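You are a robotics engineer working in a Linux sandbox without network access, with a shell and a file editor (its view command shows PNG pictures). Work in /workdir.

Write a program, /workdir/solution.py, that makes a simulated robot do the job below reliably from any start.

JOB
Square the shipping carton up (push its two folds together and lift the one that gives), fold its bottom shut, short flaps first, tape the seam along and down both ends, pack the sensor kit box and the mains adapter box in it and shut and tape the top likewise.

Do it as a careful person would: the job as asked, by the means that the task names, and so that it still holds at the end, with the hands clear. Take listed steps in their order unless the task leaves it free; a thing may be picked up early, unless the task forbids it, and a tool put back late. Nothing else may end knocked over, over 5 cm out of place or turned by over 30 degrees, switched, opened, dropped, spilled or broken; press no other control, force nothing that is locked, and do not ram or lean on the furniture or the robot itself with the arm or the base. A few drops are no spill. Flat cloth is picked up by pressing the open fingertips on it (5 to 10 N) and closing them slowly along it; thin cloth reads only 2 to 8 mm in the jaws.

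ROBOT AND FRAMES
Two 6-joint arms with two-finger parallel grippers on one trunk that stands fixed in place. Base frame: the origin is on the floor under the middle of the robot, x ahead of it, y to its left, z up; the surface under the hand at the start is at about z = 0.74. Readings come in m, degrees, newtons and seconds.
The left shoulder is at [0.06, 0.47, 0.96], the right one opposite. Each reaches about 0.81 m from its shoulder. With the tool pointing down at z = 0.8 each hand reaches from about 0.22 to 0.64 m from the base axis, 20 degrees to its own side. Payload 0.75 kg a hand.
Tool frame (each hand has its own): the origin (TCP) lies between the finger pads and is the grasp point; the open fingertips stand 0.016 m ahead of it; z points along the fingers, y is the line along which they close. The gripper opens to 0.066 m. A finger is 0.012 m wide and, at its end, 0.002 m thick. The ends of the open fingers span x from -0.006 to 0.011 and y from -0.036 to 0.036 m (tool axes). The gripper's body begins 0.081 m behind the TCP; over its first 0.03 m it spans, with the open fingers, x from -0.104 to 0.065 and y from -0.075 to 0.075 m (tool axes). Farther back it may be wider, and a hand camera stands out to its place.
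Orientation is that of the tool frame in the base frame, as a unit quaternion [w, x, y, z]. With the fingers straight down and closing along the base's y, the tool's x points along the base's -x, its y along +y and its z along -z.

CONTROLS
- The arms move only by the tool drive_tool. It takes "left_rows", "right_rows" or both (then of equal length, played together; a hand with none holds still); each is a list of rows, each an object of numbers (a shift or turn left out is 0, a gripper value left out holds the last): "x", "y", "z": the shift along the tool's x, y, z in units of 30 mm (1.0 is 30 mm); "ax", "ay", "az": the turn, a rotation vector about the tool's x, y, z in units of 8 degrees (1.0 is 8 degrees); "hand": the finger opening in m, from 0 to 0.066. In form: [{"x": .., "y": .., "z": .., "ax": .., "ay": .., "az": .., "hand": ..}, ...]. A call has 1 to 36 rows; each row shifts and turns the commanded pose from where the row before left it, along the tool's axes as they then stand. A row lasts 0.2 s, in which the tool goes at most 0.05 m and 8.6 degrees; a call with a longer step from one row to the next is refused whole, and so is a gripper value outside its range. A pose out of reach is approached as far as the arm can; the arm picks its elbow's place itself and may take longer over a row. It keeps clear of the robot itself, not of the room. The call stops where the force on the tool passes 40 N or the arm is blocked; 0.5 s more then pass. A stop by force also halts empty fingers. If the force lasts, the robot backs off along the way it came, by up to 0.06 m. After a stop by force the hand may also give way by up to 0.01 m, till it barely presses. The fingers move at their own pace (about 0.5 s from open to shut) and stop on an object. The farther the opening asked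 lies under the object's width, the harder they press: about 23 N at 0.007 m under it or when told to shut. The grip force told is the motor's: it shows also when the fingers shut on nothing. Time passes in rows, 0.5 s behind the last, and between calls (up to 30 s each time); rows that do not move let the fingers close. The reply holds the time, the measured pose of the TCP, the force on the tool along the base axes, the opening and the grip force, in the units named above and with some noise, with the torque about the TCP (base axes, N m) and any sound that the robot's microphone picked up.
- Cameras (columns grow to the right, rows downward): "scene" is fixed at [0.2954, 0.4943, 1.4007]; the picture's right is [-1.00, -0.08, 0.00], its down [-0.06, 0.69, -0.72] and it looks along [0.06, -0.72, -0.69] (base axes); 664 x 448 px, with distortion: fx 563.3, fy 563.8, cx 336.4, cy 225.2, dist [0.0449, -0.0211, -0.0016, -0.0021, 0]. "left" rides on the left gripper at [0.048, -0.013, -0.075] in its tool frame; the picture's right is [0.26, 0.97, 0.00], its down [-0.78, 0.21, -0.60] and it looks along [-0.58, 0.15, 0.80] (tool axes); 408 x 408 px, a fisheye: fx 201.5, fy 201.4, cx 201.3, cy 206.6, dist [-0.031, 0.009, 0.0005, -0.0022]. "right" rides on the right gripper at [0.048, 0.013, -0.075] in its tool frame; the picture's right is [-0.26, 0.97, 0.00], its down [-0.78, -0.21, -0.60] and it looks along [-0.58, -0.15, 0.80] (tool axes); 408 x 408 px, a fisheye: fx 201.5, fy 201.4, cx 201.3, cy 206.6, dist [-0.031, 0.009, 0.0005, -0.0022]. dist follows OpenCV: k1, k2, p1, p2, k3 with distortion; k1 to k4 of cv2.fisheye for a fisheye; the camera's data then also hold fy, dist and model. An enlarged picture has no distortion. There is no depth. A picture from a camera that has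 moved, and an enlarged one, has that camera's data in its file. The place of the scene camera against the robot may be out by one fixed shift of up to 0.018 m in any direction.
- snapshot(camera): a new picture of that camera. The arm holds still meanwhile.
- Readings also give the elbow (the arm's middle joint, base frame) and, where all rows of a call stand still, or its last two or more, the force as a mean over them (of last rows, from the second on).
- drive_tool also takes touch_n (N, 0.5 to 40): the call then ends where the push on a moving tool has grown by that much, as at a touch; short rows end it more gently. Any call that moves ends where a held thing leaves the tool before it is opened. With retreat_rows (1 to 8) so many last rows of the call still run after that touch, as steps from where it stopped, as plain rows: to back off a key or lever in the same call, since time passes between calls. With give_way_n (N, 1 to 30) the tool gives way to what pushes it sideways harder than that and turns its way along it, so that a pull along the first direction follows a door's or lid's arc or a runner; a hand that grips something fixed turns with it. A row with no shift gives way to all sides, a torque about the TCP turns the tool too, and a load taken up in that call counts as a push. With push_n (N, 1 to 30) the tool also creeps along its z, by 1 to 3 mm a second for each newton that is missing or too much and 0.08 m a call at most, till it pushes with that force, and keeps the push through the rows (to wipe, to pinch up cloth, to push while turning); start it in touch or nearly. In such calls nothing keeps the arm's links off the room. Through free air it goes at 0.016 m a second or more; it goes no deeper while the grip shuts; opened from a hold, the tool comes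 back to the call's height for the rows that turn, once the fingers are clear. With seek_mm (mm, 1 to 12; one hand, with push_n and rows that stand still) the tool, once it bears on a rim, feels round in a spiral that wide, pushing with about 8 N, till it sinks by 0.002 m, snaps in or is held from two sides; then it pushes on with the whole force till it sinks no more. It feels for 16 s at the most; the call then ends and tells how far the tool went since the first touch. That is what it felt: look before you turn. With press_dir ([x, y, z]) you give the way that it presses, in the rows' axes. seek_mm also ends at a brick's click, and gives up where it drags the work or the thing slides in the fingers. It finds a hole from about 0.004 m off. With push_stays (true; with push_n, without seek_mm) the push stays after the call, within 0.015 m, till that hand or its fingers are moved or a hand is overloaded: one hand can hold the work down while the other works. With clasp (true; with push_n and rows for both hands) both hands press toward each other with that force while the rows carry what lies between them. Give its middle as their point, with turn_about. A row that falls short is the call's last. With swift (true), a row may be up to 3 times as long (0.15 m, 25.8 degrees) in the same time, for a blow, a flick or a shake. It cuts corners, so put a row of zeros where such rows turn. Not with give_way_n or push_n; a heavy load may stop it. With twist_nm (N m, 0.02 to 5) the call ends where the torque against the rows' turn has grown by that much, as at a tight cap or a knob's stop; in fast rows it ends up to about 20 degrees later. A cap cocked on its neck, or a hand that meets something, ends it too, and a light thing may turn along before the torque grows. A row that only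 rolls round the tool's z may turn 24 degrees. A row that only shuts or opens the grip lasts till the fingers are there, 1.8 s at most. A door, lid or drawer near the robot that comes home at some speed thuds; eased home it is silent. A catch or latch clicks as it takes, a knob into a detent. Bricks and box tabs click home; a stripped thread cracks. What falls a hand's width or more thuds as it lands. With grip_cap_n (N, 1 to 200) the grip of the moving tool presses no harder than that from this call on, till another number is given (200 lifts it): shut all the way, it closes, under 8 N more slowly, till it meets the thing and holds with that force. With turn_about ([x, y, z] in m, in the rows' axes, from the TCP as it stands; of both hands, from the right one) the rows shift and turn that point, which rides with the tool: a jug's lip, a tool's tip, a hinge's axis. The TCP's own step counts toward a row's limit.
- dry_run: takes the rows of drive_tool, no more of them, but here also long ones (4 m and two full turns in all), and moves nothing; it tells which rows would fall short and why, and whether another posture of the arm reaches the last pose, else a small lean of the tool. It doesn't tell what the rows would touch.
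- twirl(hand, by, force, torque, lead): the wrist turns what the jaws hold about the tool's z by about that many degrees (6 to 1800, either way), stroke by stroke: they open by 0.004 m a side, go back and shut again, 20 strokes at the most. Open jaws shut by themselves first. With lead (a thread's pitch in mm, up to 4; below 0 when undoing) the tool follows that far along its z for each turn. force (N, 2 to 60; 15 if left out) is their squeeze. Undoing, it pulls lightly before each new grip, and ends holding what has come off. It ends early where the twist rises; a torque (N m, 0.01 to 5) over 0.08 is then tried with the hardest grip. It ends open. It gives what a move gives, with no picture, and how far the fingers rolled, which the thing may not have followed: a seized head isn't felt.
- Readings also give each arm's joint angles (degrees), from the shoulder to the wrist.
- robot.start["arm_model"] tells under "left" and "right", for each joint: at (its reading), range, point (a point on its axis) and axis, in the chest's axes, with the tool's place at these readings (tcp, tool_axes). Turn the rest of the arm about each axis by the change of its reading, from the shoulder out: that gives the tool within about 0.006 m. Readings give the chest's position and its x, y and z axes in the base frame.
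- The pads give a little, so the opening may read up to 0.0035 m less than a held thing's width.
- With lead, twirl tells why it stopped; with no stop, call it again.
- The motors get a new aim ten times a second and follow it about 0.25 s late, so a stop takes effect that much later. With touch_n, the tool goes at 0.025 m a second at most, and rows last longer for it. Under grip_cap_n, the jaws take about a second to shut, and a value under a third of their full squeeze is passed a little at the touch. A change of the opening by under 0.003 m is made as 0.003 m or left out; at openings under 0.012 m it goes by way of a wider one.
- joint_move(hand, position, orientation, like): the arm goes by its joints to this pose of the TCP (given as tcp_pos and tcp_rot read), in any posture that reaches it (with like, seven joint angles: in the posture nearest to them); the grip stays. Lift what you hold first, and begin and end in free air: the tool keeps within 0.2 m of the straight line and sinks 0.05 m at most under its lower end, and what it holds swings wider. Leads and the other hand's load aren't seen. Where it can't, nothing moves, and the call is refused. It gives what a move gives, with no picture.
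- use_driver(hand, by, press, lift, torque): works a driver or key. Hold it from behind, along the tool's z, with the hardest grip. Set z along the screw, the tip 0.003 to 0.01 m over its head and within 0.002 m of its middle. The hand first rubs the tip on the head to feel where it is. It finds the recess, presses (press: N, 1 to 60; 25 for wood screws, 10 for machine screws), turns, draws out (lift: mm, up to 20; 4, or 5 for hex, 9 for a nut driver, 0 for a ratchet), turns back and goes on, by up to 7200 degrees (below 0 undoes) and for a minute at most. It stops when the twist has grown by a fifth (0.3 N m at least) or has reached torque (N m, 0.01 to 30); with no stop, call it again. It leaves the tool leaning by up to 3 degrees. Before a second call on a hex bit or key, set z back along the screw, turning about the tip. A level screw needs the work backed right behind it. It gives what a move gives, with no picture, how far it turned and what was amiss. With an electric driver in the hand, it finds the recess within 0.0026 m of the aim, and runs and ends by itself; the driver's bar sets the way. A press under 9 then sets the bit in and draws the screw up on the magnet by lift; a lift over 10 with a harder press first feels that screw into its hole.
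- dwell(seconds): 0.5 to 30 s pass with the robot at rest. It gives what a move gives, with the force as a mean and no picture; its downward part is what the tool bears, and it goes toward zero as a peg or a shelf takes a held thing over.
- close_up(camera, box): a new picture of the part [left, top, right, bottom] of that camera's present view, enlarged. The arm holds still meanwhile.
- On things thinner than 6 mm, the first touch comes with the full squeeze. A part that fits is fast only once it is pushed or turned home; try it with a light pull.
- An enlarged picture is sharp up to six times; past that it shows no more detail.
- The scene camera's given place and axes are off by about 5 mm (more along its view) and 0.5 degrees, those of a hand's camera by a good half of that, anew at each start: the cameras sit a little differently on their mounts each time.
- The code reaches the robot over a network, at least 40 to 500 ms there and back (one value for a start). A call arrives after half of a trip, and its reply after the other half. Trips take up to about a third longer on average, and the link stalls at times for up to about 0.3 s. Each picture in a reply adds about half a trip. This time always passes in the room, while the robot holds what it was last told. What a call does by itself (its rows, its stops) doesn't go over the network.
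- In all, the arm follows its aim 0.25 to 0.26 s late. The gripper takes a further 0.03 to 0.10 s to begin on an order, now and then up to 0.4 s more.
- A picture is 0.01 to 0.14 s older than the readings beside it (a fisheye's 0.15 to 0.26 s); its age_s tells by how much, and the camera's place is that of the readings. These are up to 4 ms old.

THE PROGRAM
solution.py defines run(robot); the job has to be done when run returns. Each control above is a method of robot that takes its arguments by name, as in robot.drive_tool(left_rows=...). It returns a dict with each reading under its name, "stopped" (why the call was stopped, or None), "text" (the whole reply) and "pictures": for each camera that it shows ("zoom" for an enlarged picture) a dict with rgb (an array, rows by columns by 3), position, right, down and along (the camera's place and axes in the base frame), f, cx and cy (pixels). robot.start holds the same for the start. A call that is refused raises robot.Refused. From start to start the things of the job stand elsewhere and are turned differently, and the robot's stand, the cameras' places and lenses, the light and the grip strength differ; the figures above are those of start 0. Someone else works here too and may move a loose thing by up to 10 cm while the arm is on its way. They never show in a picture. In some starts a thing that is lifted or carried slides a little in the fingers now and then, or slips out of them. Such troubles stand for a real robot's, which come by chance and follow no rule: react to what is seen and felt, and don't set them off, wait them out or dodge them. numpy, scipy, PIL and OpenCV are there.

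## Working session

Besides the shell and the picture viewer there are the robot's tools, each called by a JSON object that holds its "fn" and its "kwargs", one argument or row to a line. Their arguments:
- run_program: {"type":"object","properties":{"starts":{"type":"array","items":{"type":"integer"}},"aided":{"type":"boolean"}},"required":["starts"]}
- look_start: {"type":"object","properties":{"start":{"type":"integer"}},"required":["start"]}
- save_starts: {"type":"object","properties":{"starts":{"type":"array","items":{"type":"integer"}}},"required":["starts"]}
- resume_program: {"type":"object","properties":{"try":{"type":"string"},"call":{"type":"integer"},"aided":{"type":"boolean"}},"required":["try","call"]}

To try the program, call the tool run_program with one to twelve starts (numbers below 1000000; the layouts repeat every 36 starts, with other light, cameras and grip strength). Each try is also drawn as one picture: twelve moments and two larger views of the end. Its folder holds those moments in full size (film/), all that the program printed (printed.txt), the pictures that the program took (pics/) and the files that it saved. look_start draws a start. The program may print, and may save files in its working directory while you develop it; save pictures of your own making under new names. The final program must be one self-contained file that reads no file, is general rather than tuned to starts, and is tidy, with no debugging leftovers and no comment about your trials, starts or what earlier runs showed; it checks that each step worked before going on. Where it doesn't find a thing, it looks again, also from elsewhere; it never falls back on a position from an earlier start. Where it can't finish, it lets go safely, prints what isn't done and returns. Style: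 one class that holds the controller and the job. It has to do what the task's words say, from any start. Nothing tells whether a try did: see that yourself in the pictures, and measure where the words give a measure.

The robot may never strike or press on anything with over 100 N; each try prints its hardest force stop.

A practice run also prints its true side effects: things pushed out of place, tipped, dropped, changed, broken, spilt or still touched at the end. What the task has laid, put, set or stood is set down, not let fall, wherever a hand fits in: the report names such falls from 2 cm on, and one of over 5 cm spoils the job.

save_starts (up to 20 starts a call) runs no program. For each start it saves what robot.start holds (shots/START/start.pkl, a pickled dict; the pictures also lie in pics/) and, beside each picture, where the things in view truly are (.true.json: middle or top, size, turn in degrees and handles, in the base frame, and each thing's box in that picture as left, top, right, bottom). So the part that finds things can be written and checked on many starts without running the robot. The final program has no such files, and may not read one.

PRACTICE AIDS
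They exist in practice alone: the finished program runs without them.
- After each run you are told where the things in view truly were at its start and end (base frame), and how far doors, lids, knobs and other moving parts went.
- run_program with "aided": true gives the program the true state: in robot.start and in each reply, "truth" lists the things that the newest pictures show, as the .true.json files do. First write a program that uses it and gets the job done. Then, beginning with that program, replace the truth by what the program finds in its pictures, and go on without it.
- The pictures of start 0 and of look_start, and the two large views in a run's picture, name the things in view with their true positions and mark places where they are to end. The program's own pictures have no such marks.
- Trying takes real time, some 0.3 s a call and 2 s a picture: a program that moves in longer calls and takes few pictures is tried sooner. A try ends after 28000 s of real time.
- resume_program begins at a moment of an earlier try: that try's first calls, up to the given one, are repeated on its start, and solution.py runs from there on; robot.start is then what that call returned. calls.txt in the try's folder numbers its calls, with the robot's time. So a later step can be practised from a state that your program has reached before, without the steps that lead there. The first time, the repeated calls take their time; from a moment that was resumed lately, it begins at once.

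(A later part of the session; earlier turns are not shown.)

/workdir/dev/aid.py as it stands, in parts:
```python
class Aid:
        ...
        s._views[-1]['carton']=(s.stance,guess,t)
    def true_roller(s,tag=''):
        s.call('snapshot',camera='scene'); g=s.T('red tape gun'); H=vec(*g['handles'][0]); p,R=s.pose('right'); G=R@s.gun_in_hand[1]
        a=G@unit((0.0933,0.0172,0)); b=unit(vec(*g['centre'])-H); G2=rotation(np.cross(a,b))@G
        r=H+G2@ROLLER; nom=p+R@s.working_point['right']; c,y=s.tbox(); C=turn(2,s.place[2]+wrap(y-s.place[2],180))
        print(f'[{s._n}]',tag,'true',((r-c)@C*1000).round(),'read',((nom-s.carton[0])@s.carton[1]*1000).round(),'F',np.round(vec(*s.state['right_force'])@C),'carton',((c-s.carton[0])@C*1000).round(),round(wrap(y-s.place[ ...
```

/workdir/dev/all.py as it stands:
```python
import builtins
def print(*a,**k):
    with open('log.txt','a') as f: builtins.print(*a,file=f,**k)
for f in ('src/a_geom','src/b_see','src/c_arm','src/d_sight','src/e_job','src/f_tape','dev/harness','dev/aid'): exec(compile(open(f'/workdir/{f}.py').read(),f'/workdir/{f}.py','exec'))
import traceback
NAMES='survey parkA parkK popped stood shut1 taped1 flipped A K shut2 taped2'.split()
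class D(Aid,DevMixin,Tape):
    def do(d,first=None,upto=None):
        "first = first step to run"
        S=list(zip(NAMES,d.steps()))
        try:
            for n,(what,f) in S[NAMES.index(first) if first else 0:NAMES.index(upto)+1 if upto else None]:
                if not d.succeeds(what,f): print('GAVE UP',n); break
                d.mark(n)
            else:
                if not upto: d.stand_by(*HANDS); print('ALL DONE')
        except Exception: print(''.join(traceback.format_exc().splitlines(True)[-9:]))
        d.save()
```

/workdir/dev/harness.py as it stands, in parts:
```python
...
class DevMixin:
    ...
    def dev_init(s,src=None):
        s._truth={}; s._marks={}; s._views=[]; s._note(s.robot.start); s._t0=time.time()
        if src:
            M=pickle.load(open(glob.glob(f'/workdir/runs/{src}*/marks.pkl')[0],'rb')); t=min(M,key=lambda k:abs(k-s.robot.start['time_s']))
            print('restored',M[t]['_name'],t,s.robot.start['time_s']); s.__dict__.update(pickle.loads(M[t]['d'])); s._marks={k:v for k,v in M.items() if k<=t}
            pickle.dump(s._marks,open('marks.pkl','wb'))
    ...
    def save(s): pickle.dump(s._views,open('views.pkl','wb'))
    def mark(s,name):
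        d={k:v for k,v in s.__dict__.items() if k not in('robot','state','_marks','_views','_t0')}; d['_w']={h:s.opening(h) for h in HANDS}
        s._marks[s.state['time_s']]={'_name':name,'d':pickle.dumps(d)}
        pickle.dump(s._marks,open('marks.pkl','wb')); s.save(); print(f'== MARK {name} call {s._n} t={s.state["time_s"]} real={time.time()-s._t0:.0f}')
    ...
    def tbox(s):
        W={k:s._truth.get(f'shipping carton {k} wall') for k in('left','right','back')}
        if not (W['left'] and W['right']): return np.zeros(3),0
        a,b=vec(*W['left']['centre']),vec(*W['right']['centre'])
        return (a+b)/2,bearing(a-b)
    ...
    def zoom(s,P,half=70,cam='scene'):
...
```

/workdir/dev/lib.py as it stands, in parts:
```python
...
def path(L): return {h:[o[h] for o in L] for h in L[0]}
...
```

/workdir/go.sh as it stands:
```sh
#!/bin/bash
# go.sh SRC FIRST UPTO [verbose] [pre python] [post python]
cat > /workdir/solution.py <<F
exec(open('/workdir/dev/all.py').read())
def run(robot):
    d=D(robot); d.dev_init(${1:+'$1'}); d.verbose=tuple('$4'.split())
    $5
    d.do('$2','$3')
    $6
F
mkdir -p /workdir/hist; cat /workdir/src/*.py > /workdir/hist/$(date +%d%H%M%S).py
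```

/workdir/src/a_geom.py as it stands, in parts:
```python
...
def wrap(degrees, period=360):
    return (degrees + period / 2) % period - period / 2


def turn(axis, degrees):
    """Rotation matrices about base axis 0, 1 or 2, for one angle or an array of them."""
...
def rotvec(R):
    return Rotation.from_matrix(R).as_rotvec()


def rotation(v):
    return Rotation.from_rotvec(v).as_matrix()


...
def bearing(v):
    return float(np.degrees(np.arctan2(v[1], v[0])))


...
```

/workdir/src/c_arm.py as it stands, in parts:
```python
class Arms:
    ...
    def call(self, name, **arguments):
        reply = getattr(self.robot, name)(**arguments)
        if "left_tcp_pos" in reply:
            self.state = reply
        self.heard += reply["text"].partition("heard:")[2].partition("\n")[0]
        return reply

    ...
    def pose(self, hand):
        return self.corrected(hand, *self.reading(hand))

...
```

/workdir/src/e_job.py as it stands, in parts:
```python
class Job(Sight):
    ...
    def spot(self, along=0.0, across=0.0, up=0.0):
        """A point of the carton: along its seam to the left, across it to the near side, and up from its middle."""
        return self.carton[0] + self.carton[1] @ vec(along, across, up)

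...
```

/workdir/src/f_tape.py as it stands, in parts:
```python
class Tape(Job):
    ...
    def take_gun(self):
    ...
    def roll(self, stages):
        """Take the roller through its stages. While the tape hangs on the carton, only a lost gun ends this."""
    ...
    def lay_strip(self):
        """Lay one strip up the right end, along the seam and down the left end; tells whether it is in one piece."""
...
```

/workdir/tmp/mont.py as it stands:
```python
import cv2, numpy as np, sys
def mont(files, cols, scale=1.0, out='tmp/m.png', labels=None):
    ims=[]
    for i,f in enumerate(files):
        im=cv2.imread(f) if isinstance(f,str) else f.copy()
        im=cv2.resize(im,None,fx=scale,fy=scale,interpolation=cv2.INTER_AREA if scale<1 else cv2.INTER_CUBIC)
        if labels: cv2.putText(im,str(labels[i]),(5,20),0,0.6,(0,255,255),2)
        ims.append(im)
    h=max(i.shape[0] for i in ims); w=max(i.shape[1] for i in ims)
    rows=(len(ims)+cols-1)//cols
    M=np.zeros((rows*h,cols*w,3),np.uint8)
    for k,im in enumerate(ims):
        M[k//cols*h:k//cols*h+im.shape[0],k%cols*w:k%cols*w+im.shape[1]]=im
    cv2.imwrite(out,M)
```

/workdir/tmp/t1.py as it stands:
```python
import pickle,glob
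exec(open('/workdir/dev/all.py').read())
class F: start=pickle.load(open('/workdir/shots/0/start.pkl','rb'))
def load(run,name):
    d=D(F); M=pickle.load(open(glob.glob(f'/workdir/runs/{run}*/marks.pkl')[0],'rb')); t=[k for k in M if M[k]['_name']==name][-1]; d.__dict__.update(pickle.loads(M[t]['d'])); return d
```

```bash
cd /workdir && cut -c1-110 runs/096*/log.txt; python - <<'E'
import sys,glob
sys.path.insert(0,'tmp')
from mont import mont
f=sorted(glob.glob('runs/096*/z*.png')); mont(f,4,0.6,labels=list(range(len(f))))
E
```

```text
restored carried 666.1 770.2
  !![370] stopped in row 27 (right hand): the force on the tool passed its limit at 44 N (the readings are fro
Traceback (most recent call last):
  File "<stdin>", line 4, in <module>
  File "/workdir/tmp/mont.py", line 9, in mont
    h=max(i.shape[0] for i in ims); w=max(i.shape[1] for i in ims)
ValueError: max() iterable argument is empty
```

View /workdir/tmp/m.png

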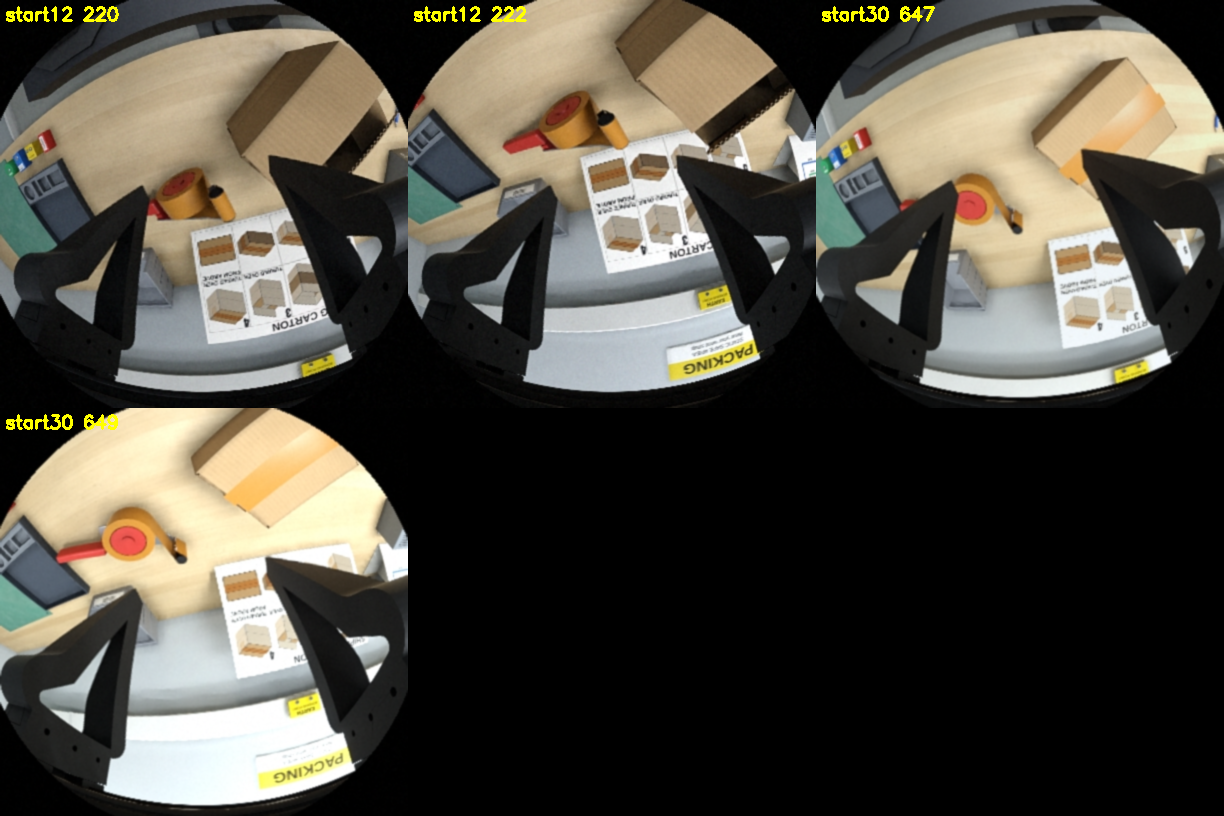

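```bash
cd /workdir && sed -i "s#glob.glob(f'/workdir/runs/{src}\*/marks.pkl')\[0\]#sorted(glob.glob(f'/workdir/runs/{src}*/marks.pkl'),key=len)[0]#" dev/harness.py && sed -i "s#glob.glob(f'/workdir/runs/{run}\*/marks.pkl')\[0\]#sorted(glob.glob(f'/workdir/runs/{run}*/marks.pkl'),key=len)[0]#" tmp/t1.py && grep -c "key=len" dev/harness.py tmp/t1.py
```

```text
dev/harness.py:1
tmp/t1.py:1
```

{"fn": "resume_program", "kwargs": {
  "try": "094_start1",
  "call": 438,
  "aided": true
}}

```text
start 1: the program crashed; ended at 855 s after 75 calls; force stops 0; side effects: pk carton front top is still touched; pk gun is still touched; picture: runs/097_start1/film.png
truly, at the start (base frame, m): sensor kit box middle [0.577, 0.056, 0.76], turned 149.0 degrees; shipping carton inside top [0.36, -0.11, 0.818], turned -115.0 degrees; mains adapter box middle [0.334, 0.047, 0.76], turned 2.0 degrees; shipping carton back wall middle [0.337, -0.264, 0.751], turned to 178.0 degrees (shut 90.0, open 0.0); shipping carton left wall middle [0.414, -0.102, 0.748], turned to 2.0 degrees (shut 90.0, open 0.0); shipping carton back bottom flap middle [0.257, -0.227, 0.751], turned to 0.0 degrees (shut 90.0, open 0.0); shipping carton front bottom flap middle [0.32, -0.091, 0.742], turned to 0.0 degrees (shut 90.0, open 0.0); shipping carton back top flap middle [0.417, -0.302, 0.751], turned to 0.0 degrees (shut 90.0, open 0.0); shipping carton front top flap middle [0.481, -0.167, 0.742], turned to 0.0 degrees (shut 90.0, open 0.0); shipping carton left bottom flap middle [0.337, -0.065, 0.748], turned to 0.0 degrees (shut 90.0, open 0.0); shipping carton left top flap middle [0.49, -0.138, 0.748], turned to 0.0 degrees (shut 90.0, open 0.0); burnt power module middle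 [0.34, 0.84, 0.749], turned -84.0 degrees; red tape gun middle [0.473, -0.444, 0.769], turned 22.0 degrees; long thumb nut middle [0.34, 0.956, 0.797], turned -90.0 degrees; green patch plug middle [0.422, 0.454, 0.746], turned -90.0 degrees; green patch lead middle [0.313, 0.43, 0.743]
truly, at the end (base frame, m): shipping carton middle [0.451, -0.101, 0.792], turned -55.0 degrees; mains adapter box middle [0.431, -0.193, 0.767], turned -145.0 degrees; shipping carton left top flap middle [0.352, -0.091, 0.837], turned to 93.4 degrees (shut 90.0, open 0.0); shipping carton front top flap middle [0.42, -0.123, 0.843], turned to 90.3 degrees (shut 90.0, open 0.0); red tape gun middle [0.257, 0.023, 0.902], turned -58.0 degrees; shipping carton left wall middle [0.329, -0.061, 0.792], turned to 87.5 degrees (shut 90.0, open 0.0); shipping carton back top flap middle [0.36, -0.173, 0.843], turned to 90.3 degrees (shut 90.0, open 0.0); shipping carton left bottom flap middle [0.352, -0.091, 0.745], turned to 89.7 degrees (shut 90.0, open 0.0); shipping carton right top flap middle [0.428, -0.205, 0.839], turned to 90.0 degrees (shut 90.0, open 0.0); shipping carton back wall middle [0.329, -0.195, 0.792], turned to 92.5 degrees (shut 90.0, open 0.0); shipping carton back bottom flap middle [0.36, -0.173, 0.742], turned to 90.0 degrees (shut 90.0, open 0.0); shipping carton right wall middle [0.452, -0.235, 0.792], turned to 87.5 degrees (shut 90.0, open 0.0); blue patch lead middle [0.313, 0.222, 0.743]; blue patch plug middle [0.422, 0.198, 0.746], turned -90.0 degrees; blue patch plug middle [0.422, 0.246, 0.746], turned -90.0 degrees; black patch lead middle [0.313, 0.326, 0.743]
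truly, parts that move: shipping carton back wall turns from 90 (shut) to 0 (open) degrees: 178 at the start, 92.5 to 178 on the way, 92.5 at the end; shipping carton left wall turns from 90 (shut) to 0 (open) degrees: 2 at the start, 2 to 87.5 on the way, 87.5 at the end; shipping carton back bottom flap turns from 90 (shut) to 0 (open) degrees: 0 at the start, 0 to 90.1 on the way, 90 at the end; shipping carton front bottom flap turns from 90 (shut) to 0 (open) degrees: 0 at the start, 0 to 90.1 on the way, 90 at the end; shipping carton back top flap turns from 90 (shut) to 0 (open) degrees: 0 at the start, 0 to 90.3 on the way, 90.3 at the end; shipping carton front top flap turns from 90 (shut) to 0 (open) degrees: 0 at the start, 0 to 90.3 on the way, 90.3 at the end; shipping carton left bottom flap turns from 90 (shut) to 0 (open) degrees: 0 at the start, 0 to 89.7 on the way, 89.7 at the end; shipping carton left top flap turns from 90 (shut) to 0 (open) degrees: 0 at the start, 0 to 93.4 on the way, 93.4 at the end
Traceback (most recent call last):
  File "solution.py", line 16, in run
    d.lay_strip(); d.cut()
    ~~~~~~~~~~~^^
  File "/workdir/src/f_tape.py", line 134, in lay_strip
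    self.mark('laid')
    ~~~~~~~~~^^^^^^^^
  File "/workdir/dev/harness.py", line 42, in mark
    s._marks[s.state['time_s']]={'_name':name,'d':pickle.dumps(d)}
                                                  ~~~~~~~~~~~~^^^
AttributeError: Can't get local object 'run.<locals>.n2'
```

```bash
cd /workdir && cut -c1-100 runs/097*/log.txt | tail -18; python - <<'E'
import sys,glob
sys.path.insert(0,'tmp')
from mont import mont
f=sorted(glob.glob('runs/097*/z*.png')); mont(f,4,0.6,labels=list(range(len(f))))
E
```

```text
   in hand [ 2.3435  0.2868  1.3242 -0.2704 12.5826 -0.2147] 0.83
[459] roll -0.16 -0.012 -20 0 true [-162.   13.  -23.] read [-163.   10.  -25.] F [ 3.  5. -4.] cart
[465] roll -0.135 -0.012 -20 0 true [-133.    4.  -11.] read [-134.    2.  -12.] F [-4. -5. -4.] car
[468] roll -0.1213 -0.012 -20 0 true [-125.    5.  -14.] read [-120.    3.  -10.] F [-8. -7. -5.] ca
  !![470] heard: rip, snap, rip, rip
[471] roll -0.1213 0.05 -20 0 true [-124.    5.   47.] read [-115.    3.   53.] F [-5.  0. -9.] cart
[474] roll -0.1213 0.069 -20 0 true [-114.    4.   69.] read [-112.    3.   72.] F [-1. -2. -8.] car
[477] roll -0.105 0.07 -15 0 true [-95.   4.  71.] read [-93.   3.  73.] F [-4. -7. -4.] carton [ 3.
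[479] roll -0.095 0.0648 -10 0 true [-83.   6.  69.] read [-86.   5.  68.] F [-2. -5.  3.] carton [ 
[481] roll -0.06 0.0648 0 0 true [-46.   9.  70.] read [-51.   7.  68.] F [-1. -6.  5.] carton [ 3. 
[483] roll -0.02 0.0648 15 0 true [-16.   8.  69.] read [-23.   5.  69.] F [-6.  3.  6.] carton [ 3.
[488] roll 0.07 0.0648 28 0 true [68. 15. 69.] read [72.  6. 65.] F [-5.  3.  5.] carton [ 3.  2. -0
[490] roll 0.097 0.0648 38 0 true [93. 15. 68.] read [96.  7. 62.] F [-6.  4.  3.] carton [ 3.  2. -
[495] roll 0.111 0.065 46 0 true [125.  26.  49.] read [118.  15.  50.] F [-8.  6. -6.] carton [ 3. 
[499] roll 0.1218 0.054 53 0 true [130.  23.  38.] read [121.  11.  41.] F [-9.  7. -5.] carton [ 3.
[503] roll 0.1213 0.047 58 0 true [124.  21.  32.] read [110.  11.  39.] F [-6.  7. -5.] carton [ 2.
[507] roll 0.1213 0.035 62 0 true [124.  21.  17.] read [109.  10.  27.] F [-7.  8. -3.] carton [ 2.
[511] roll 0.1213 0.016 62 0 true [125.  18.  -2.] read [109.   8.  10.] F [ 5. -0. -2.] carton [ 1.
```

View /workdir/tmp/m.png

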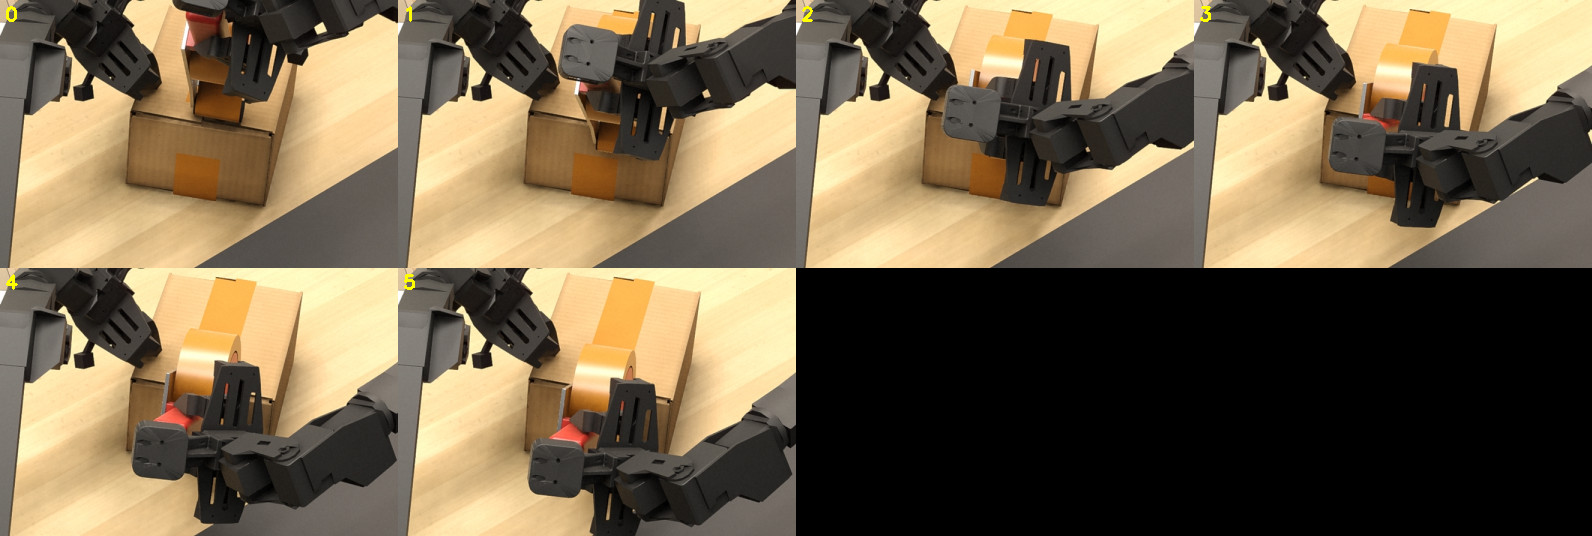

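```bash
cd /workdir && sed -i "s#if k not in('robot','state','_marks','_views','_t0')}#if k not in('robot','state','_marks','_views','_t0','note','call')}#" dev/harness.py; python - <<'E'
import sys,glob,cv2,numpy as np
sys.path.insert(0,'tmp')
from mont import mont
f=sorted(glob.glob('runs/097*/r0*.png'))+sorted(glob.glob('runs/097*/s[0-9]*.png'))[1:3]
ims=[np.clip(cv2.imread(x)[0:220,70:330]*1.3,0,255).astype('u1') for x in f]
mont(ims,4,1.5,labels=[x[-8:-4] for x in f])
E
```

```text
(no output)
```

View /workdir/tmp/m.png

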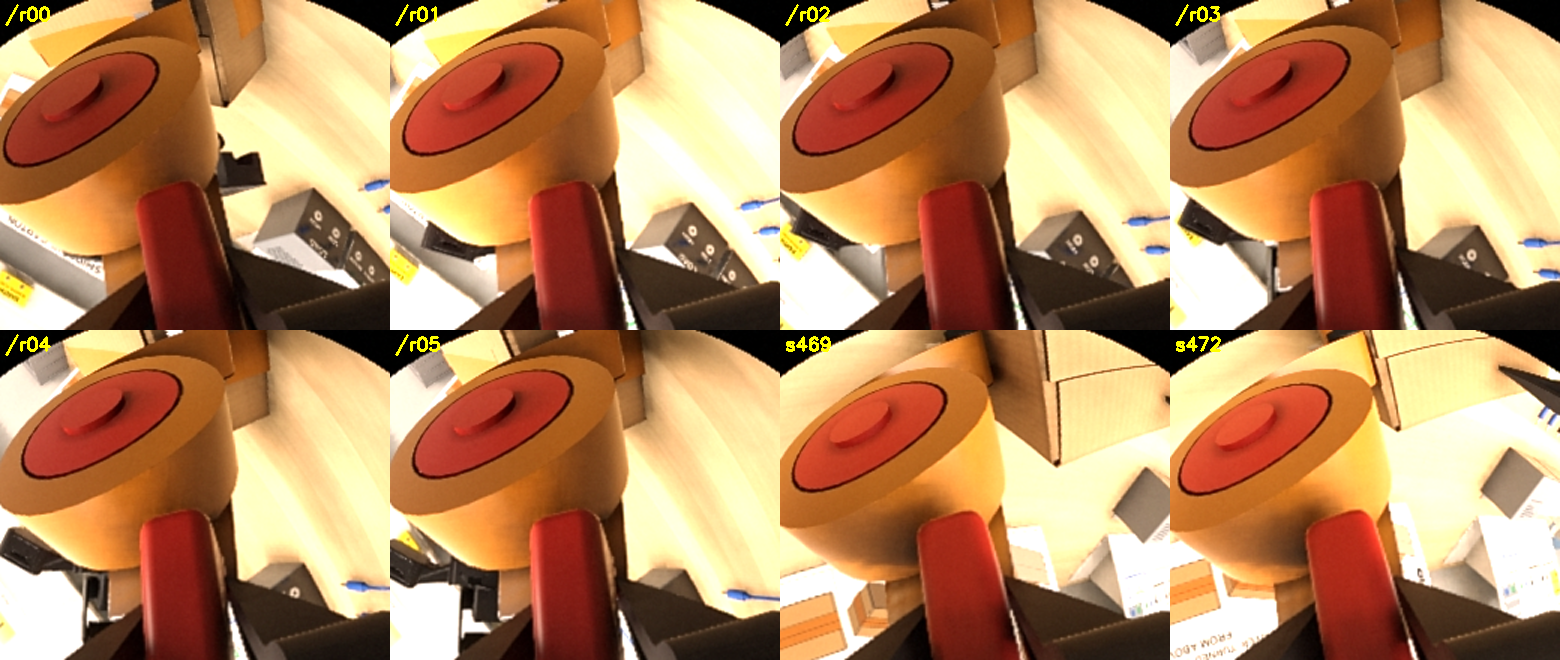

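```bash
cd /workdir && python - <<'E'
s=open('dev/aid.py').read()
i=s.index('    def true_roller')
s=s[:i]+'''    def true_gun(s):
        from scipy.optimize import least_squares
        s.call('snapshot',camera='scene'); g=s.T('red tape gun'); H=vec(*g['handles'][0]); p,R=s.pose('right'); G0=R@s.gun_in_hand[1]
        def res(v):
            G=rotation(v)@G0
            return np.r_[(G@(0.0933,0.0172,0)-(vec(*g['centre'])-H))/0.0005,(np.degrees(np.arccos(G[2,2]))-g['tilt'])/0.4,wrap(bearing(G[:,0])-g['yaw'])*np.hypot(*G[:2,0])/0.4,v/0.1]
        return H,rotation(least_squares(res,np.zeros(3)).x)@G0,G0
    def true_roller(s,tag=''):
        H,G,G0=s.true_gun(); p,R=s.pose('right')
        r=H+G@ROLLER; nom=p+R@s.working_point['right']; c,y=s.tbox(); C=turn(2,s.place[2]+wrap(y-s.place[2],180))
        I=lambda v:' '.join(f'{x:.0f}' for x in v)
        print(f'[{s._n}]',tag[5:],'| true',I((r-c)@C*1000),'axle t,z',I(np.degrees(G[:,2]@C)[[0,2]]),'| read',I((nom-s.carton[0])@s.carton[1]*1000),'axle',I(np.degrees(G0[:,2]@s.carton[1])[[0,2]]),'| piv',I(np.degrees(rotvec(G0.T@G))),'F',I(vec(*s.state['right_force'])@C),'car',I((c-s.carton[0])@C*1000),round(wrap(y-s.place[2],180)),s.heard[getattr(s,'_h',0):]); s._h=len(s.heard)
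'''
open('dev/aid.py','w').write(s)
E
cat > solution.py <<'E'
exec(open('/workdir/dev/all.py').read())
def run(robot):
    d=D(robot); d.dev_init('094_start1'); d.verbose=('roll',)
    d.take_gun()
    note=d.note
    def n2(tag):
        note(tag)
        if tag.startswith('roll -0.02 '): d.mark('mid')
        if tag.startswith('roll 0.07 '): d.mark('edge')
    d.note=n2
    d.lay_strip(); d.cut()
    z=d.zoom(d.spot(0.115,0,0.03),45)['rgb']; cv2.imwrite(f'z.png',z[:,:,::-1])
    d.save()
E
```

```text
(no output)
```

{"fn": "resume_program", "kwargs": {
  "try": "094_start1",
  "call": 438,
  "aided": true
}}

```text
start 1: the program ran to its end; ended at 876 s after 73 calls; force stops 0; side effects: pk gun is still touched; picture: runs/098_start1/film.png
truly, at the start (base frame, m): sensor kit box middle [0.577, 0.056, 0.76], turned 149.0 degrees; shipping carton inside top [0.36, -0.11, 0.818], turned -115.0 degrees; mains adapter box middle [0.334, 0.047, 0.76], turned 2.0 degrees; shipping carton back wall middle [0.337, -0.264, 0.751], turned to 178.0 degrees (shut 90.0, open 0.0); shipping carton left wall middle [0.414, -0.102, 0.748], turned to 2.0 degrees (shut 90.0, open 0.0); shipping carton back bottom flap middle [0.257, -0.227, 0.751], turned to 0.0 degrees (shut 90.0, open 0.0); shipping carton front bottom flap middle [0.32, -0.091, 0.742], turned to 0.0 degrees (shut 90.0, open 0.0); shipping carton back top flap middle [0.417, -0.302, 0.751], turned to 0.0 degrees (shut 90.0, open 0.0); shipping carton front top flap middle [0.481, -0.167, 0.742], turned to 0.0 degrees (shut 90.0, open 0.0); shipping carton left bottom flap middle [0.337, -0.065, 0.748], turned to 0.0 degrees (shut 90.0, open 0.0); shipping carton left top flap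 middle [0.49, -0.138, 0.748], turned to 0.0 degrees (shut 90.0, open 0.0); burnt power module middle [0.34, 0.84, 0.749], turned -84.0 degrees; red tape gun middle [0.473, -0.444, 0.769], turned 22.0 degrees; long thumb nut middle [0.34, 0.956, 0.797], turned -90.0 degrees; green patch plug middle [0.422, 0.454, 0.746], turned -90.0 degrees; green patch lead middle [0.313, 0.43, 0.743]
truly, at the end (base frame, m): shipping carton middle [0.45, -0.099, 0.792], turned -55.0 degrees; mains adapter box middle [0.431, -0.191, 0.767], turned -145.0 degrees; red tape gun middle [0.454, -0.245, 1.036], turned 84.0 degrees; shipping carton front top flap middle [0.419, -0.121, 0.843], turned to 90.3 degrees (shut 90.0, open 0.0); shipping carton left top flap middle [0.351, -0.089, 0.837], turned to 93.2 degrees (shut 90.0, open 0.0); shipping carton back top flap middle [0.36, -0.171, 0.843], turned to 90.1 degrees (shut 90.0, open 0.0); shipping carton left wall middle [0.327, -0.059, 0.792], turned to 87.4 degrees (shut 90.0, open 0.0); shipping carton right top flap middle [0.428, -0.203, 0.839], turned to 90.0 degrees (shut 90.0, open 0.0); shipping carton left bottom flap middle [0.351, -0.089, 0.745], turned to 89.7 degrees (shut 90.0, open 0.0); shipping carton front bottom flap middle [0.419, -0.121, 0.742], turned to 90.0 degrees (shut 90.0, open 0.0); shipping carton back wall middle [0.329, -0.193, 0.792], turned to 92.6 degrees (shut 90.0, open 0.0); shipping carton back bottom flap middle [0.36, -0.171, 0.742], turned to 90.0 degrees (shut 90.0, open 0.0); shipping carton right wall middle [0.451, -0.233, 0.792], turned to 87.4 degrees (shut 90.0, open 0.0); blue patch plug middle [0.422, 0.198, 0.746], turned -90.0 degrees; blue patch lead middle [0.313, 0.222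, 0.743]; blue patch plug middle [0.422, 0.246, 0.746], turned -90.0 degrees
truly, parts that move: shipping carton back wall turns from 90 (shut) to 0 (open) degrees: 178 at the start, 92.5 to 178 on the way, 92.6 at the end; shipping carton left wall turns from 90 (shut) to 0 (open) degrees: 2 at the start, 2 to 87.5 on the way, 87.4 at the end; shipping carton back bottom flap turns from 90 (shut) to 0 (open) degrees: 0 at the start, 0 to 90 on the way, 90 at the end; shipping carton front bottom flap turns from 90 (shut) to 0 (open) degrees: 0 at the start, 0 to 90 on the way, 90 at the end; shipping carton back top flap turns from 90 (shut) to 0 (open) degrees: 0 at the start, 0 to 90.3 on the way, 90.1 at the end; shipping carton front top flap turns from 90 (shut) to 0 (open) degrees: 0 at the start, 0 to 90.3 on the way, 90.3 at the end; shipping carton left bottom flap turns from 90 (shut) to 0 (open) degrees: 0 at the start, 0 to 89.7 on the way, 89.7 at the end; shipping carton left top flap turns from 90 (shut) to 0 (open) degrees: 0 at the start, 0 to 93.3 on the way, 93.2 at the end
```

```bash
cd /workdir && cut -c1-170 runs/098*/log.txt | grep -v '!!'
```

```text
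restored carried 770.1 770.2
   recheck tape gun [ 0.408  -0.5007 20.9713] 0.93
   tape g err [14. -4.] -0.0
   in hand [-0.7833  0.3693 -0.7084 -0.3754  9.5659 -0.1846] 0.86
[458] -0.16 -0.012 -20 0 | true -159 13 -23 axle t,z -2 2 | read -162 11 -24 axle -0 2 | piv -0 -0 0 F 3 5 -4 car 3 3 -0 -1 
[462] -0.135 -0.012 -20 0 | true -135 2 -11 axle t,z -1 0 | read -137 1 -13 axle 0 -0 | piv 0 -0 0 F -4 -6 -5 car 3 3 -0 -1 
[464] -0.1213 -0.012 -20 0 | true -123 3 -12 axle t,z -1 0 | read -120 2 -10 axle 0 0 | piv 0 0 2 F -8 -5 -5 car 3 3 -0 -1  rip
[466] -0.1213 0.05 -20 0 | true -124 -1 48 axle t,z 2 -0 | read -115 3 53 axle 0 0 | piv 2 1 4 F -4 -0 -8 car 3 3 -0 -1  snap, rip, rip
[468] -0.1213 0.069 -20 0 | true -115 -2 70 axle t,z 0 -1 | read -112 2 73 axle 0 0 | piv 1 1 2 F -0 -0 -8 car 3 3 -0 -1 
[470] -0.105 0.07 -15 0 | true -96 -2 71 axle t,z -0 -1 | read -94 2 73 axle -0 0 | piv 1 1 2 F -3 -6 -4 car 3 3 -0 -1 
[472] -0.095 0.0648 -10 0 | true -86 0 69 axle t,z 0 -1 | read -88 4 69 axle -0 -0 | piv 1 1 1 F -4 -5 3 car 3 3 -0 -1  rip
[474] -0.06 0.0648 0 0 | true -47 5 69 axle t,z -2 -1 | read -51 6 68 axle -0 -0 | piv -0 1 1 F -2 -4 4 car 3 3 -0 -1  rip, rip
[476] -0.02 0.0648 15 0 | true -14 2 70 axle t,z 1 -2 | read -20 4 69 axle 2 -1 | piv 1 1 1 F -4 4 7 car 3 3 -0 -1  rip, rip
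== MARK mid call 476 t=826.8 real=75
[481] 0.07 0.0648 28 0 | true 71 10 68 axle t,z -1 -0 | read 72 4 66 axle -0 -0 | piv 0 -0 4 F -6 3 4 car 3 3 -0 -1  rip rip, rip, rip, rip
== MARK edge call 481 t=838.6 real=94
[483] 0.097 0.0648 38 0 | true 92 10 68 axle t,z -0 -0 | read 95 5 63 axle -0 0 | piv 1 -0 5 F -6 4 3 car 3 3 -0 -1  rip
[485] 0.111 0.065 46 0 | true 109 11 67 axle t,z -2 0 | read 109 8 61 axle -0 1 | piv 1 1 5 F -7 5 1 car 3 2 -0 -1  rip
[487] 0.1218 0.054 53 0 | true 128 10 38 axle t,z -2 -0 | read 119 11 42 axle 0 2 | piv 1 2 0 F -10 6 -5 car 3 2 -0 -1 
[489] 0.1213 0.047 58 0 | true 124 9 28 axle t,z -3 2 | read 109 10 40 axle 1 3 | piv -1 2 -3 F -5 6 -5 car 2 2 -0 -1  rip
[491] 0.1213 0.035 62 0 | true 125 7 14 axle t,z -3 2 | read 109 10 27 axle 1 3 | piv -0 3 -3 F -5 7 -3 car 2 2 -0 -1  rip
[493] 0.1213 0.016 62 0 | true 125 7 -4 axle t,z -3 2 | read 109 9 10 axle 1 3 | piv -1 3 -4 F 4 -0 -2 car 2 2 -0 -1 
== MARK laid call 493 t=850.2 real=120
[495] 0.1213 0.007 62 0 | true 125 6 -14 axle t,z -2 1 | read 109 9 0 axle 1 3 | piv 0 3 -4 F 4 0 -2 car 2 2 -0 -1 
[497] 0.1213 0.008 52 0 | true 122 8 -14 axle t,z -3 1 | read 106 12 -2 axle 1 3 | piv 0 3 -3 F 11 -6 -6 car 2 2 -0 -1  snap, rip
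[499] 0.1213 0.009 44 0 | true 124 9 -10 axle t,z -3 1 | read 105 12 0 axle 1 3 | piv -1 3 -4 F 11 -6 -5 car 2 2 -0 -1 
[501] 0.1213 0.009 37 0 | true 130 8 -6 axle t,z -3 0 | read 110 12 3 axle 0 2 | piv -0 3 -4 F 10 -4 -4 car 2 2 -0 -1 
[503] 0.155 0.014 38 0 | true 178 11 -3 axle t,z -4 0 | read 158 13 6 axle -0 2 | piv -1 3 -4 F -8 6 -6 car 2 2 -0 -1 
[505] 0.15 0.09 25 0 | true 178 10 76 axle t,z -4 -1 | read 157 12 81 axle -1 1 | piv -1 3 -4 F 7 -7 -4 car 2 2 -0 -1  snap
[508] -0.08 0.11 0 0 | true -58 -2 111 axle t,z -1 -3 | read -73 7 109 axle -0 0 | piv 1 3 -2 F 2 6 -6 car 2 2 -0 -1 
```

View /workdir/runs/098_start1/z.png

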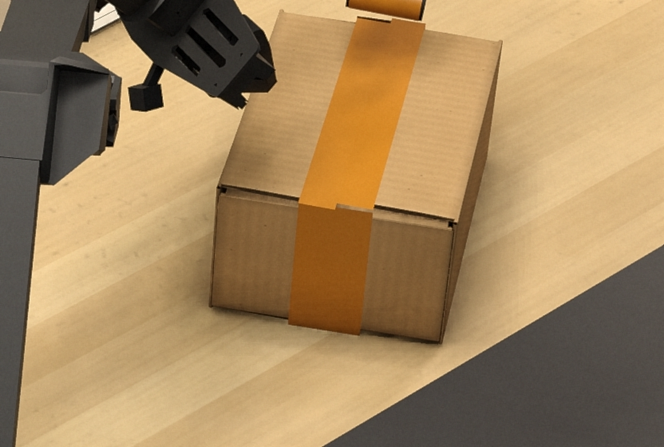

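```bash
cd /workdir && cat > solution.py <<'E'
exec(open('/workdir/dev/all.py').read())
def run(robot):
    d=D(robot); d.dev_init('098_start1'); d.verbose=('roll',)
    d.roll(TAPE_OFF[1:3])
    c,C=d.carton; d.carton=(c+C[:,1]*0.014,C)
    d.roll(TAPE_OFF[3:]); d.cut()
    z=d.zoom(d.spot(0.115,0,0.03),45)['rgb']; cv2.imwrite(f'z.png',z[:,:,::-1])
E
```

```text
(no output)
```

{"fn": "resume_program", "kwargs": {
  "try": "098_start1",
  "call": 481,
  "aided": true
}}

```text
start 1: the program ran to its end; ended at 876 s after 30 calls; force stops 0; side effects: pk gun is still touched; picture: runs/099_start1/film.png
truly, at the start (base frame, m): sensor kit box middle [0.577, 0.056, 0.76], turned 149.0 degrees; shipping carton inside top [0.36, -0.11, 0.818], turned -115.0 degrees; mains adapter box middle [0.334, 0.047, 0.76], turned 2.0 degrees; shipping carton back wall middle [0.337, -0.264, 0.751], turned to 178.0 degrees (shut 90.0, open 0.0); shipping carton left wall middle [0.414, -0.102, 0.748], turned to 2.0 degrees (shut 90.0, open 0.0); shipping carton back bottom flap middle [0.257, -0.227, 0.751], turned to 0.0 degrees (shut 90.0, open 0.0); shipping carton front bottom flap middle [0.32, -0.091, 0.742], turned to 0.0 degrees (shut 90.0, open 0.0); shipping carton back top flap middle [0.417, -0.302, 0.751], turned to 0.0 degrees (shut 90.0, open 0.0); shipping carton front top flap middle [0.481, -0.167, 0.742], turned to 0.0 degrees (shut 90.0, open 0.0); shipping carton left bottom flap middle [0.337, -0.065, 0.748], turned to 0.0 degrees (shut 90.0, open 0.0); shipping carton left top flap middle [0.49, -0.138, 0.748], turned to 0.0 degrees (shut 90.0, open 0.0); burnt power module middle [0.34, 0.84, 0.749], turned -84.0 degrees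; red tape gun middle [0.473, -0.444, 0.769], turned 22.0 degrees; long thumb nut middle [0.34, 0.956, 0.797], turned -90.0 degrees; green patch plug middle [0.422, 0.454, 0.746], turned -90.0 degrees; green patch lead middle [0.313, 0.43, 0.743]
truly, at the end (base frame, m): shipping carton middle [0.45, -0.099, 0.792], turned -55.0 degrees; shipping carton inside top [0.388, -0.144, 0.748], turned -55.0 degrees; mains adapter box middle [0.431, -0.192, 0.767], turned -145.0 degrees; red tape gun middle [0.444, -0.253, 1.037], turned 72.0 degrees; shipping carton front top flap middle [0.419, -0.121, 0.843], turned to 90.3 degrees (shut 90.0, open 0.0); shipping carton left top flap middle [0.351, -0.089, 0.837], turned to 93.2 degrees (shut 90.0, open 0.0); shipping carton back top flap middle [0.36, -0.171, 0.843], turned to 90.0 degrees (shut 90.0, open 0.0); shipping carton left wall middle [0.328, -0.059, 0.792], turned to 87.4 degrees (shut 90.0, open 0.0); shipping carton right top flap middle [0.428, -0.203, 0.839], turned to 90.0 degrees (shut 90.0, open 0.0); shipping carton left bottom flap middle [0.351, -0.09, 0.745], turned to 89.7 degrees (shut 90.0, open 0.0); shipping carton front bottom flap middle [0.419, -0.121, 0.742], turned to 90.0 degrees (shut 90.0, open 0.0); shipping carton back wall middle [0.329, -0.194, 0.792], turned to 92.6 degrees (shut 90.0, open 0.0); shipping carton back bottom flap middle [0.36, -0.171, 0.742], turned to 90.0 degrees (shut 90.0, open 0.0); shipping carton right wall middle [0.451, -0.234, 0.792], turned to 87.4 degrees (shut 90.0, open 0.0); blue patch plug middle [0.422, 0.198, 0.746], turned -90.0 degrees; blue patch lead middle [0.313, 0.222, 0.743]
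truly, parts that move: shipping carton back wall turns from 90 (shut) to 0 (open) degrees: 178 at the start, 92.5 to 178 on the way, 92.6 at the end; shipping carton left wall turns from 90 (shut) to 0 (open) degrees: 2 at the start, 2 to 87.5 on the way, 87.4 at the end; shipping carton back bottom flap turns from 90 (shut) to 0 (open) degrees: 0 at the start, 0 to 90 on the way, 90 at the end; shipping carton front bottom flap turns from 90 (shut) to 0 (open) degrees: 0 at the start, 0 to 90 on the way, 90 at the end; shipping carton back top flap turns from 90 (shut) to 0 (open) degrees: 0 at the start, 0 to 90.3 on the way, 90 at the end; shipping carton front top flap turns from 90 (shut) to 0 (open) degrees: 0 at the start, 0 to 90.3 on the way, 90.3 at the end; shipping carton left bottom flap turns from 90 (shut) to 0 (open) degrees: 0 at the start, 0 to 89.7 on the way, 89.7 at the end; shipping carton left top flap turns from 90 (shut) to 0 (open) degrees: 0 at the start, 0 to 93.3 on the way, 93.2 at the end
```

```bash
cd /workdir && cut -c1-170 runs/099*/log.txt | grep -v '!!'; cp runs/099*/z.png tmp/m.png
```

```text
restored edge 838.6 838.6
[483] 0.097 0.0648 38 0 | true 93 11 68 axle t,z -0 0 | read 95 6 63 axle 0 1 | piv 1 -0 4 F -5 3 2 car 3 3 -0 -1  rip
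[485] 0.111 0.065 46 0 | true 109 11 67 axle t,z -2 0 | read 110 7 61 axle -0 1 | piv 0 0 4 F -7 6 1 car 3 2 -0 -1  rip
[487] 0.1218 0.054 53 0 | true 117 13 63 axle t,z -4 -3 | read 116 4 56 axle -0 1 | piv 2 4 5 F -5 4 2 car 3 -12 -0 -1 
[489] 0.1213 0.047 58 0 | true 124 18 30 axle t,z -3 0 | read 110 10 40 axle 1 3 | piv 1 4 -2 F -3 6 -4 car 2 -12 -0 -1 
[491] 0.1213 0.035 62 0 | true 125 17 14 axle t,z -3 -0 | read 109 10 27 axle 1 3 | piv 1 4 -3 F -3 5 -4 car 2 -12 -0 -1 
[493] 0.1213 0.016 62 0 | true 125 17 -3 axle t,z -3 0 | read 109 8 11 axle 1 2 | piv 1 4 -3 F 5 0 -2 car 2 -12 -0 -1 
[495] 0.1213 0.007 62 0 | true 124 17 -12 axle t,z -4 1 | read 109 8 -0 axle 1 3 | piv -0 4 -3 F 3 2 -2 car 2 -12 -0 -1 
[497] 0.1213 0.008 52 0 | true 123 19 -14 axle t,z -3 0 | read 106 11 -2 axle 1 3 | piv 1 4 -4 F 10 -6 -6 car 2 -12 -0 -1 
[499] 0.1213 0.009 44 0 | true 125 19 -10 axle t,z -3 0 | read 104 12 1 axle 1 3 | piv -0 4 -4 F 11 -6 -6 car 2 -12 -0 -1  snap
[501] 0.1213 0.009 37 0 | true 129 19 -5 axle t,z -3 -1 | read 110 11 3 axle 0 2 | piv 0 4 -4 F 9 -5 -4 car 2 -12 -0 -1 
[503] 0.155 0.014 38 0 | true 176 19 -2 axle t,z -4 -2 | read 155 12 7 axle -0 2 | piv -0 4 -4 F -7 5 -4 car 2 -12 -0 -1 
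[505] 0.15 0.09 25 0 | true 175 21 76 axle t,z -3 -2 | read 155 13 80 axle -1 2 | piv 0 4 -3 F 6 -5 -4 car 2 -12 -0 -1 
[508] -0.08 0.11 0 0 | true -61 7 111 axle t,z 1 -4 | read -74 7 109 axle -1 0 | piv 3 4 -2 F 2 6 -7 car 2 -12 -0 -1 
```

View /workdir/tmp/m.png

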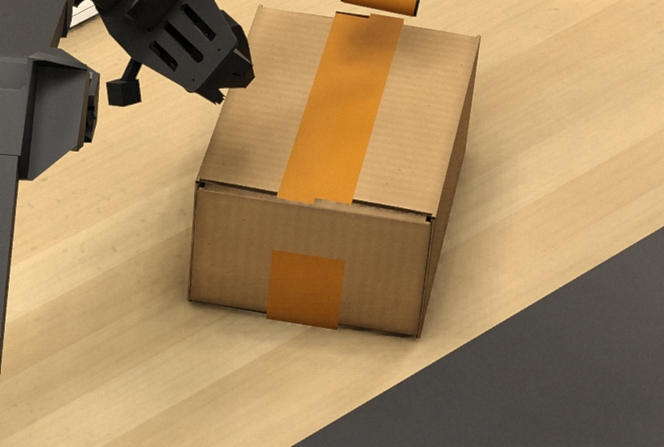

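```bash
cd /workdir && ./go.sh 094_start30 K K "lower" "d.succeeds=lambda w,f:(f(),True)[1]; d.mark=lambda n:0; note=d.note; d.note=lambda t:(note(t), t.startswith('lower') and cv2.imwrite(f'z{d._n}.png',d.zoom(d.spot(0,0,0.06),70)['rgb'][:,:,::-1]))" && grep -n " 612\.\| 613\." runs/094_start30/calls.txt
```

```text
329:329 612.3 s drive_tool
330:330 612.4 s snapshot
```

{"fn": "resume_program", "kwargs": {
  "try": "094_start30",
  "call": 330,
  "aided": true
}}

```text
start 30: the program ran to its end; ended at 665 s after 39 calls; force stops 0; side effects: none; picture: runs/100_start30/film.png
truly, at the start (base frame, m): sensor kit box middle [0.49, 0.166, 0.76], turned -52.0 degrees; shipping carton inside top [0.447, -0.065, 0.818], turned -114.0 degrees; mains adapter box middle [0.309, 0.117, 0.76], turned 68.0 degrees; shipping carton back bottom flap middle [0.346, -0.184, 0.751], turned to 0.0 degrees (shut 90.0, open 0.0); blue patch lead middle [0.313, 0.272, 0.743]; blue patch plug middle [0.422, 0.248, 0.746], turned -90.0 degrees; shipping carton right bottom flap middle [0.337, -0.213, 0.744], turned to -0.0 degrees (shut 90.0, open 0.0); shipping carton back wall middle [0.427, -0.22, 0.751], turned to 178.0 degrees (shut 90.0, open 0.0); shipping carton front bottom flap middle [0.407, -0.047, 0.742], turned to 0.0 degrees (shut 90.0, open 0.0); blue patch plug middle [0.422, 0.296, 0.746], turned -90.0 degrees; shipping carton left bottom flap middle [0.423, -0.021, 0.748], turned to 0.0 degrees (shut 90.0, open 0.0); shipping carton right wall middle [0.415, -0.248, 0.744], turned to 2.0 degrees (shut 90.0, open 0.0); shipping carton left wall middle [0.5, -0.056, 0.748], turned to 2.0 degrees (shut 90.0, open 0.0); black patch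 plug middle [0.422, 0.352, 0.746], turned -90.0 degrees; black patch lead middle [0.313, 0.376, 0.743]; shipping carton back top flap middle [0.508, -0.256, 0.751], turned to 0.0 degrees (shut 90.0, open 0.0)
truly, at the end (base frame, m): shipping carton middle [0.454, -0.002, 0.792], turned -92.0 degrees; sensor kit box middle [0.382, 0.001, 0.765], turned -2.0 degrees; shipping carton inside top [0.377, 0.0, 0.748], turned -92.0 degrees; mains adapter box middle [0.382, -0.062, 0.767], turned 177.0 degrees; shipping carton right top flap middle [0.373, -0.11, 0.877], turned to 0.1 degrees (shut 90.0, open 0.0); shipping carton left top flap middle [0.38, 0.104, 0.877], turned to 0.0 degrees (shut 90.0, open 0.0); shipping carton back top flap middle [0.283, -0.003, 0.878], turned to -25.4 degrees (shut 90.0, open 0.0); shipping carton right wall middle [0.373, -0.11, 0.792], turned to 87.4 degrees (shut 90.0, open 0.0); shipping carton left wall middle [0.38, 0.104, 0.792], turned to 87.4 degrees (shut 90.0, open 0.0); shipping carton back wall middle [0.3, -0.004, 0.792], turned to 92.6 degrees (shut 90.0, open 0.0); shipping carton front top flap middle [0.473, -0.003, 0.876], turned to -30.1 degrees (shut 90.0, open 0.0); shipping carton right bottom flap middle [0.373, -0.072, 0.746], turned to 89.9 degrees (shut 90.0, open 0.0); blue patch lead middle [0.313, 0.273, 0.743]; shipping carton left bottom flap middle [0.38, 0.065, 0.746], turned to 89.9 degrees (shut 90.0, open 0.0); blue patch plug middle [0.422, 0.243, 0.746], turned -91.0 degrees; shipping carton back bottom flap middle [0.338, -0.005, 0.742], turned to 90.2 degrees (shut 90.0, open 0.0)
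truly, parts that move: shipping carton back bottom flap turns from 90 (shut) to 0 (open) degrees: 0 at the start, -1.5 to 90.5 on the way, 90.2 at the end; shipping carton right bottom flap turns from 90 (shut) to 0 (open) degrees: -0 at the start, -0 to 172 on the way, 89.9 at the end; shipping carton back wall turns from 90 (shut) to 0 (open) degrees: 178 at the start, 55 to 178 on the way, 92.6 at the end; shipping carton front bottom flap turns from 90 (shut) to 0 (open) degrees: 0 at the start, -1.5 to 90.5 on the way, 90.2 at the end; shipping carton left bottom flap turns from 90 (shut) to 0 (open) degrees: 0 at the start, 0 to 172 on the way, 89.9 at the end; shipping carton right wall turns from 90 (shut) to 0 (open) degrees: 2 at the start, 2 to 125 on the way, 87.4 at the end; shipping carton left wall turns from 90 (shut) to 0 (open) degrees: 2 at the start, 2 to 125 on the way, 87.4 at the end; shipping carton back top flap turns from 90 (shut) to 0 (open) degrees: 0 at the start, -55.1 to 3.8 on the way, -25.4 at the end
```

```bash
cd /workdir && cut -c1-200 runs/100*/log.txt | head -24; python - <<'E'
import sys,glob
sys.path.insert(0,'tmp')
from mont import mont
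f=sorted(glob.glob('runs/100*/z*.png')); mont(f[-3:],3,0.8,labels=list(range(len(f))))
E
```

```text
restored A 612.3 612.4
   recheck sensor kit box [ 0.0851 -0.0226 69.0654] 0.87
   sensor err [-2. -2.] 0.1
[348] lower sensor kit box wall 87 l0 r0 f-30 b-26 c=[0.376 0.004 0.792] yaw=88 tilt=90       l dp=[1. 1. 3.] F=[ 1. -0.  0.] w=0.0535 r dp=[ 3. -2. -5.] F=[-0.  0. -0.] w=0.0661
    box [ 2. -4. 78.] 5
[352] lower sensor kit box wall 87 l0 r0 f-30 b-26 c=[0.376 0.004 0.792] yaw=88 tilt=90       l dp=[ 0. -0.  2.] F=[ 1. -0.  0.] w=0.0535 r dp=[ 3. -2. -5.] F=[-0. -0.  0.] w=0.0661
    box [16. -2. 26.] 1
[355] lower sensor kit box wall 87 l0 r0 f-30 b-26 c=[0.376 0.004 0.792] yaw=88 tilt=90       l dp=[ 0. -2.  3.] F=[ 2. -1.  0.] w=0.0535 r dp=[ 3. -2. -5.] F=[-0. -1. -1.] w=0.0661
    box [14. -4. -4.] 1
[358] lower sensor kit box wall 87 l0 r0 f-30 b-26 c=[0.376 0.004 0.792] yaw=88 tilt=90       l dp=[-0.  1.  3.] F=[-6.  8. -0.] w=0.0535 r dp=[ 3. -2. -5.] F=[ 1. -0.  0.] w=0.0661
    box [ 2. -3. -8.] 1
[361] lower sensor kit box wall 87 l0 r0 f-30 b-26 c=[0.376 0.003 0.792] yaw=88 tilt=90       l dp=[ 1. -1. 10.] F=[-0.  2.  9.] w=0.0535 r dp=[ 3. -2. -5.] F=[-1. -1. -0.] w=0.0661
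    box [ -0.  -4. -17.] 0
   recheck sensor kit box [  0.3804  -0.0018 178.1233] 0.75
[369] upr true 376 -3 88 -3 0 0 -25 -30 | guess 1 6 -0 | fit 1 -1 -0 0 0 1 0 -0 [0.75 0.75]
```

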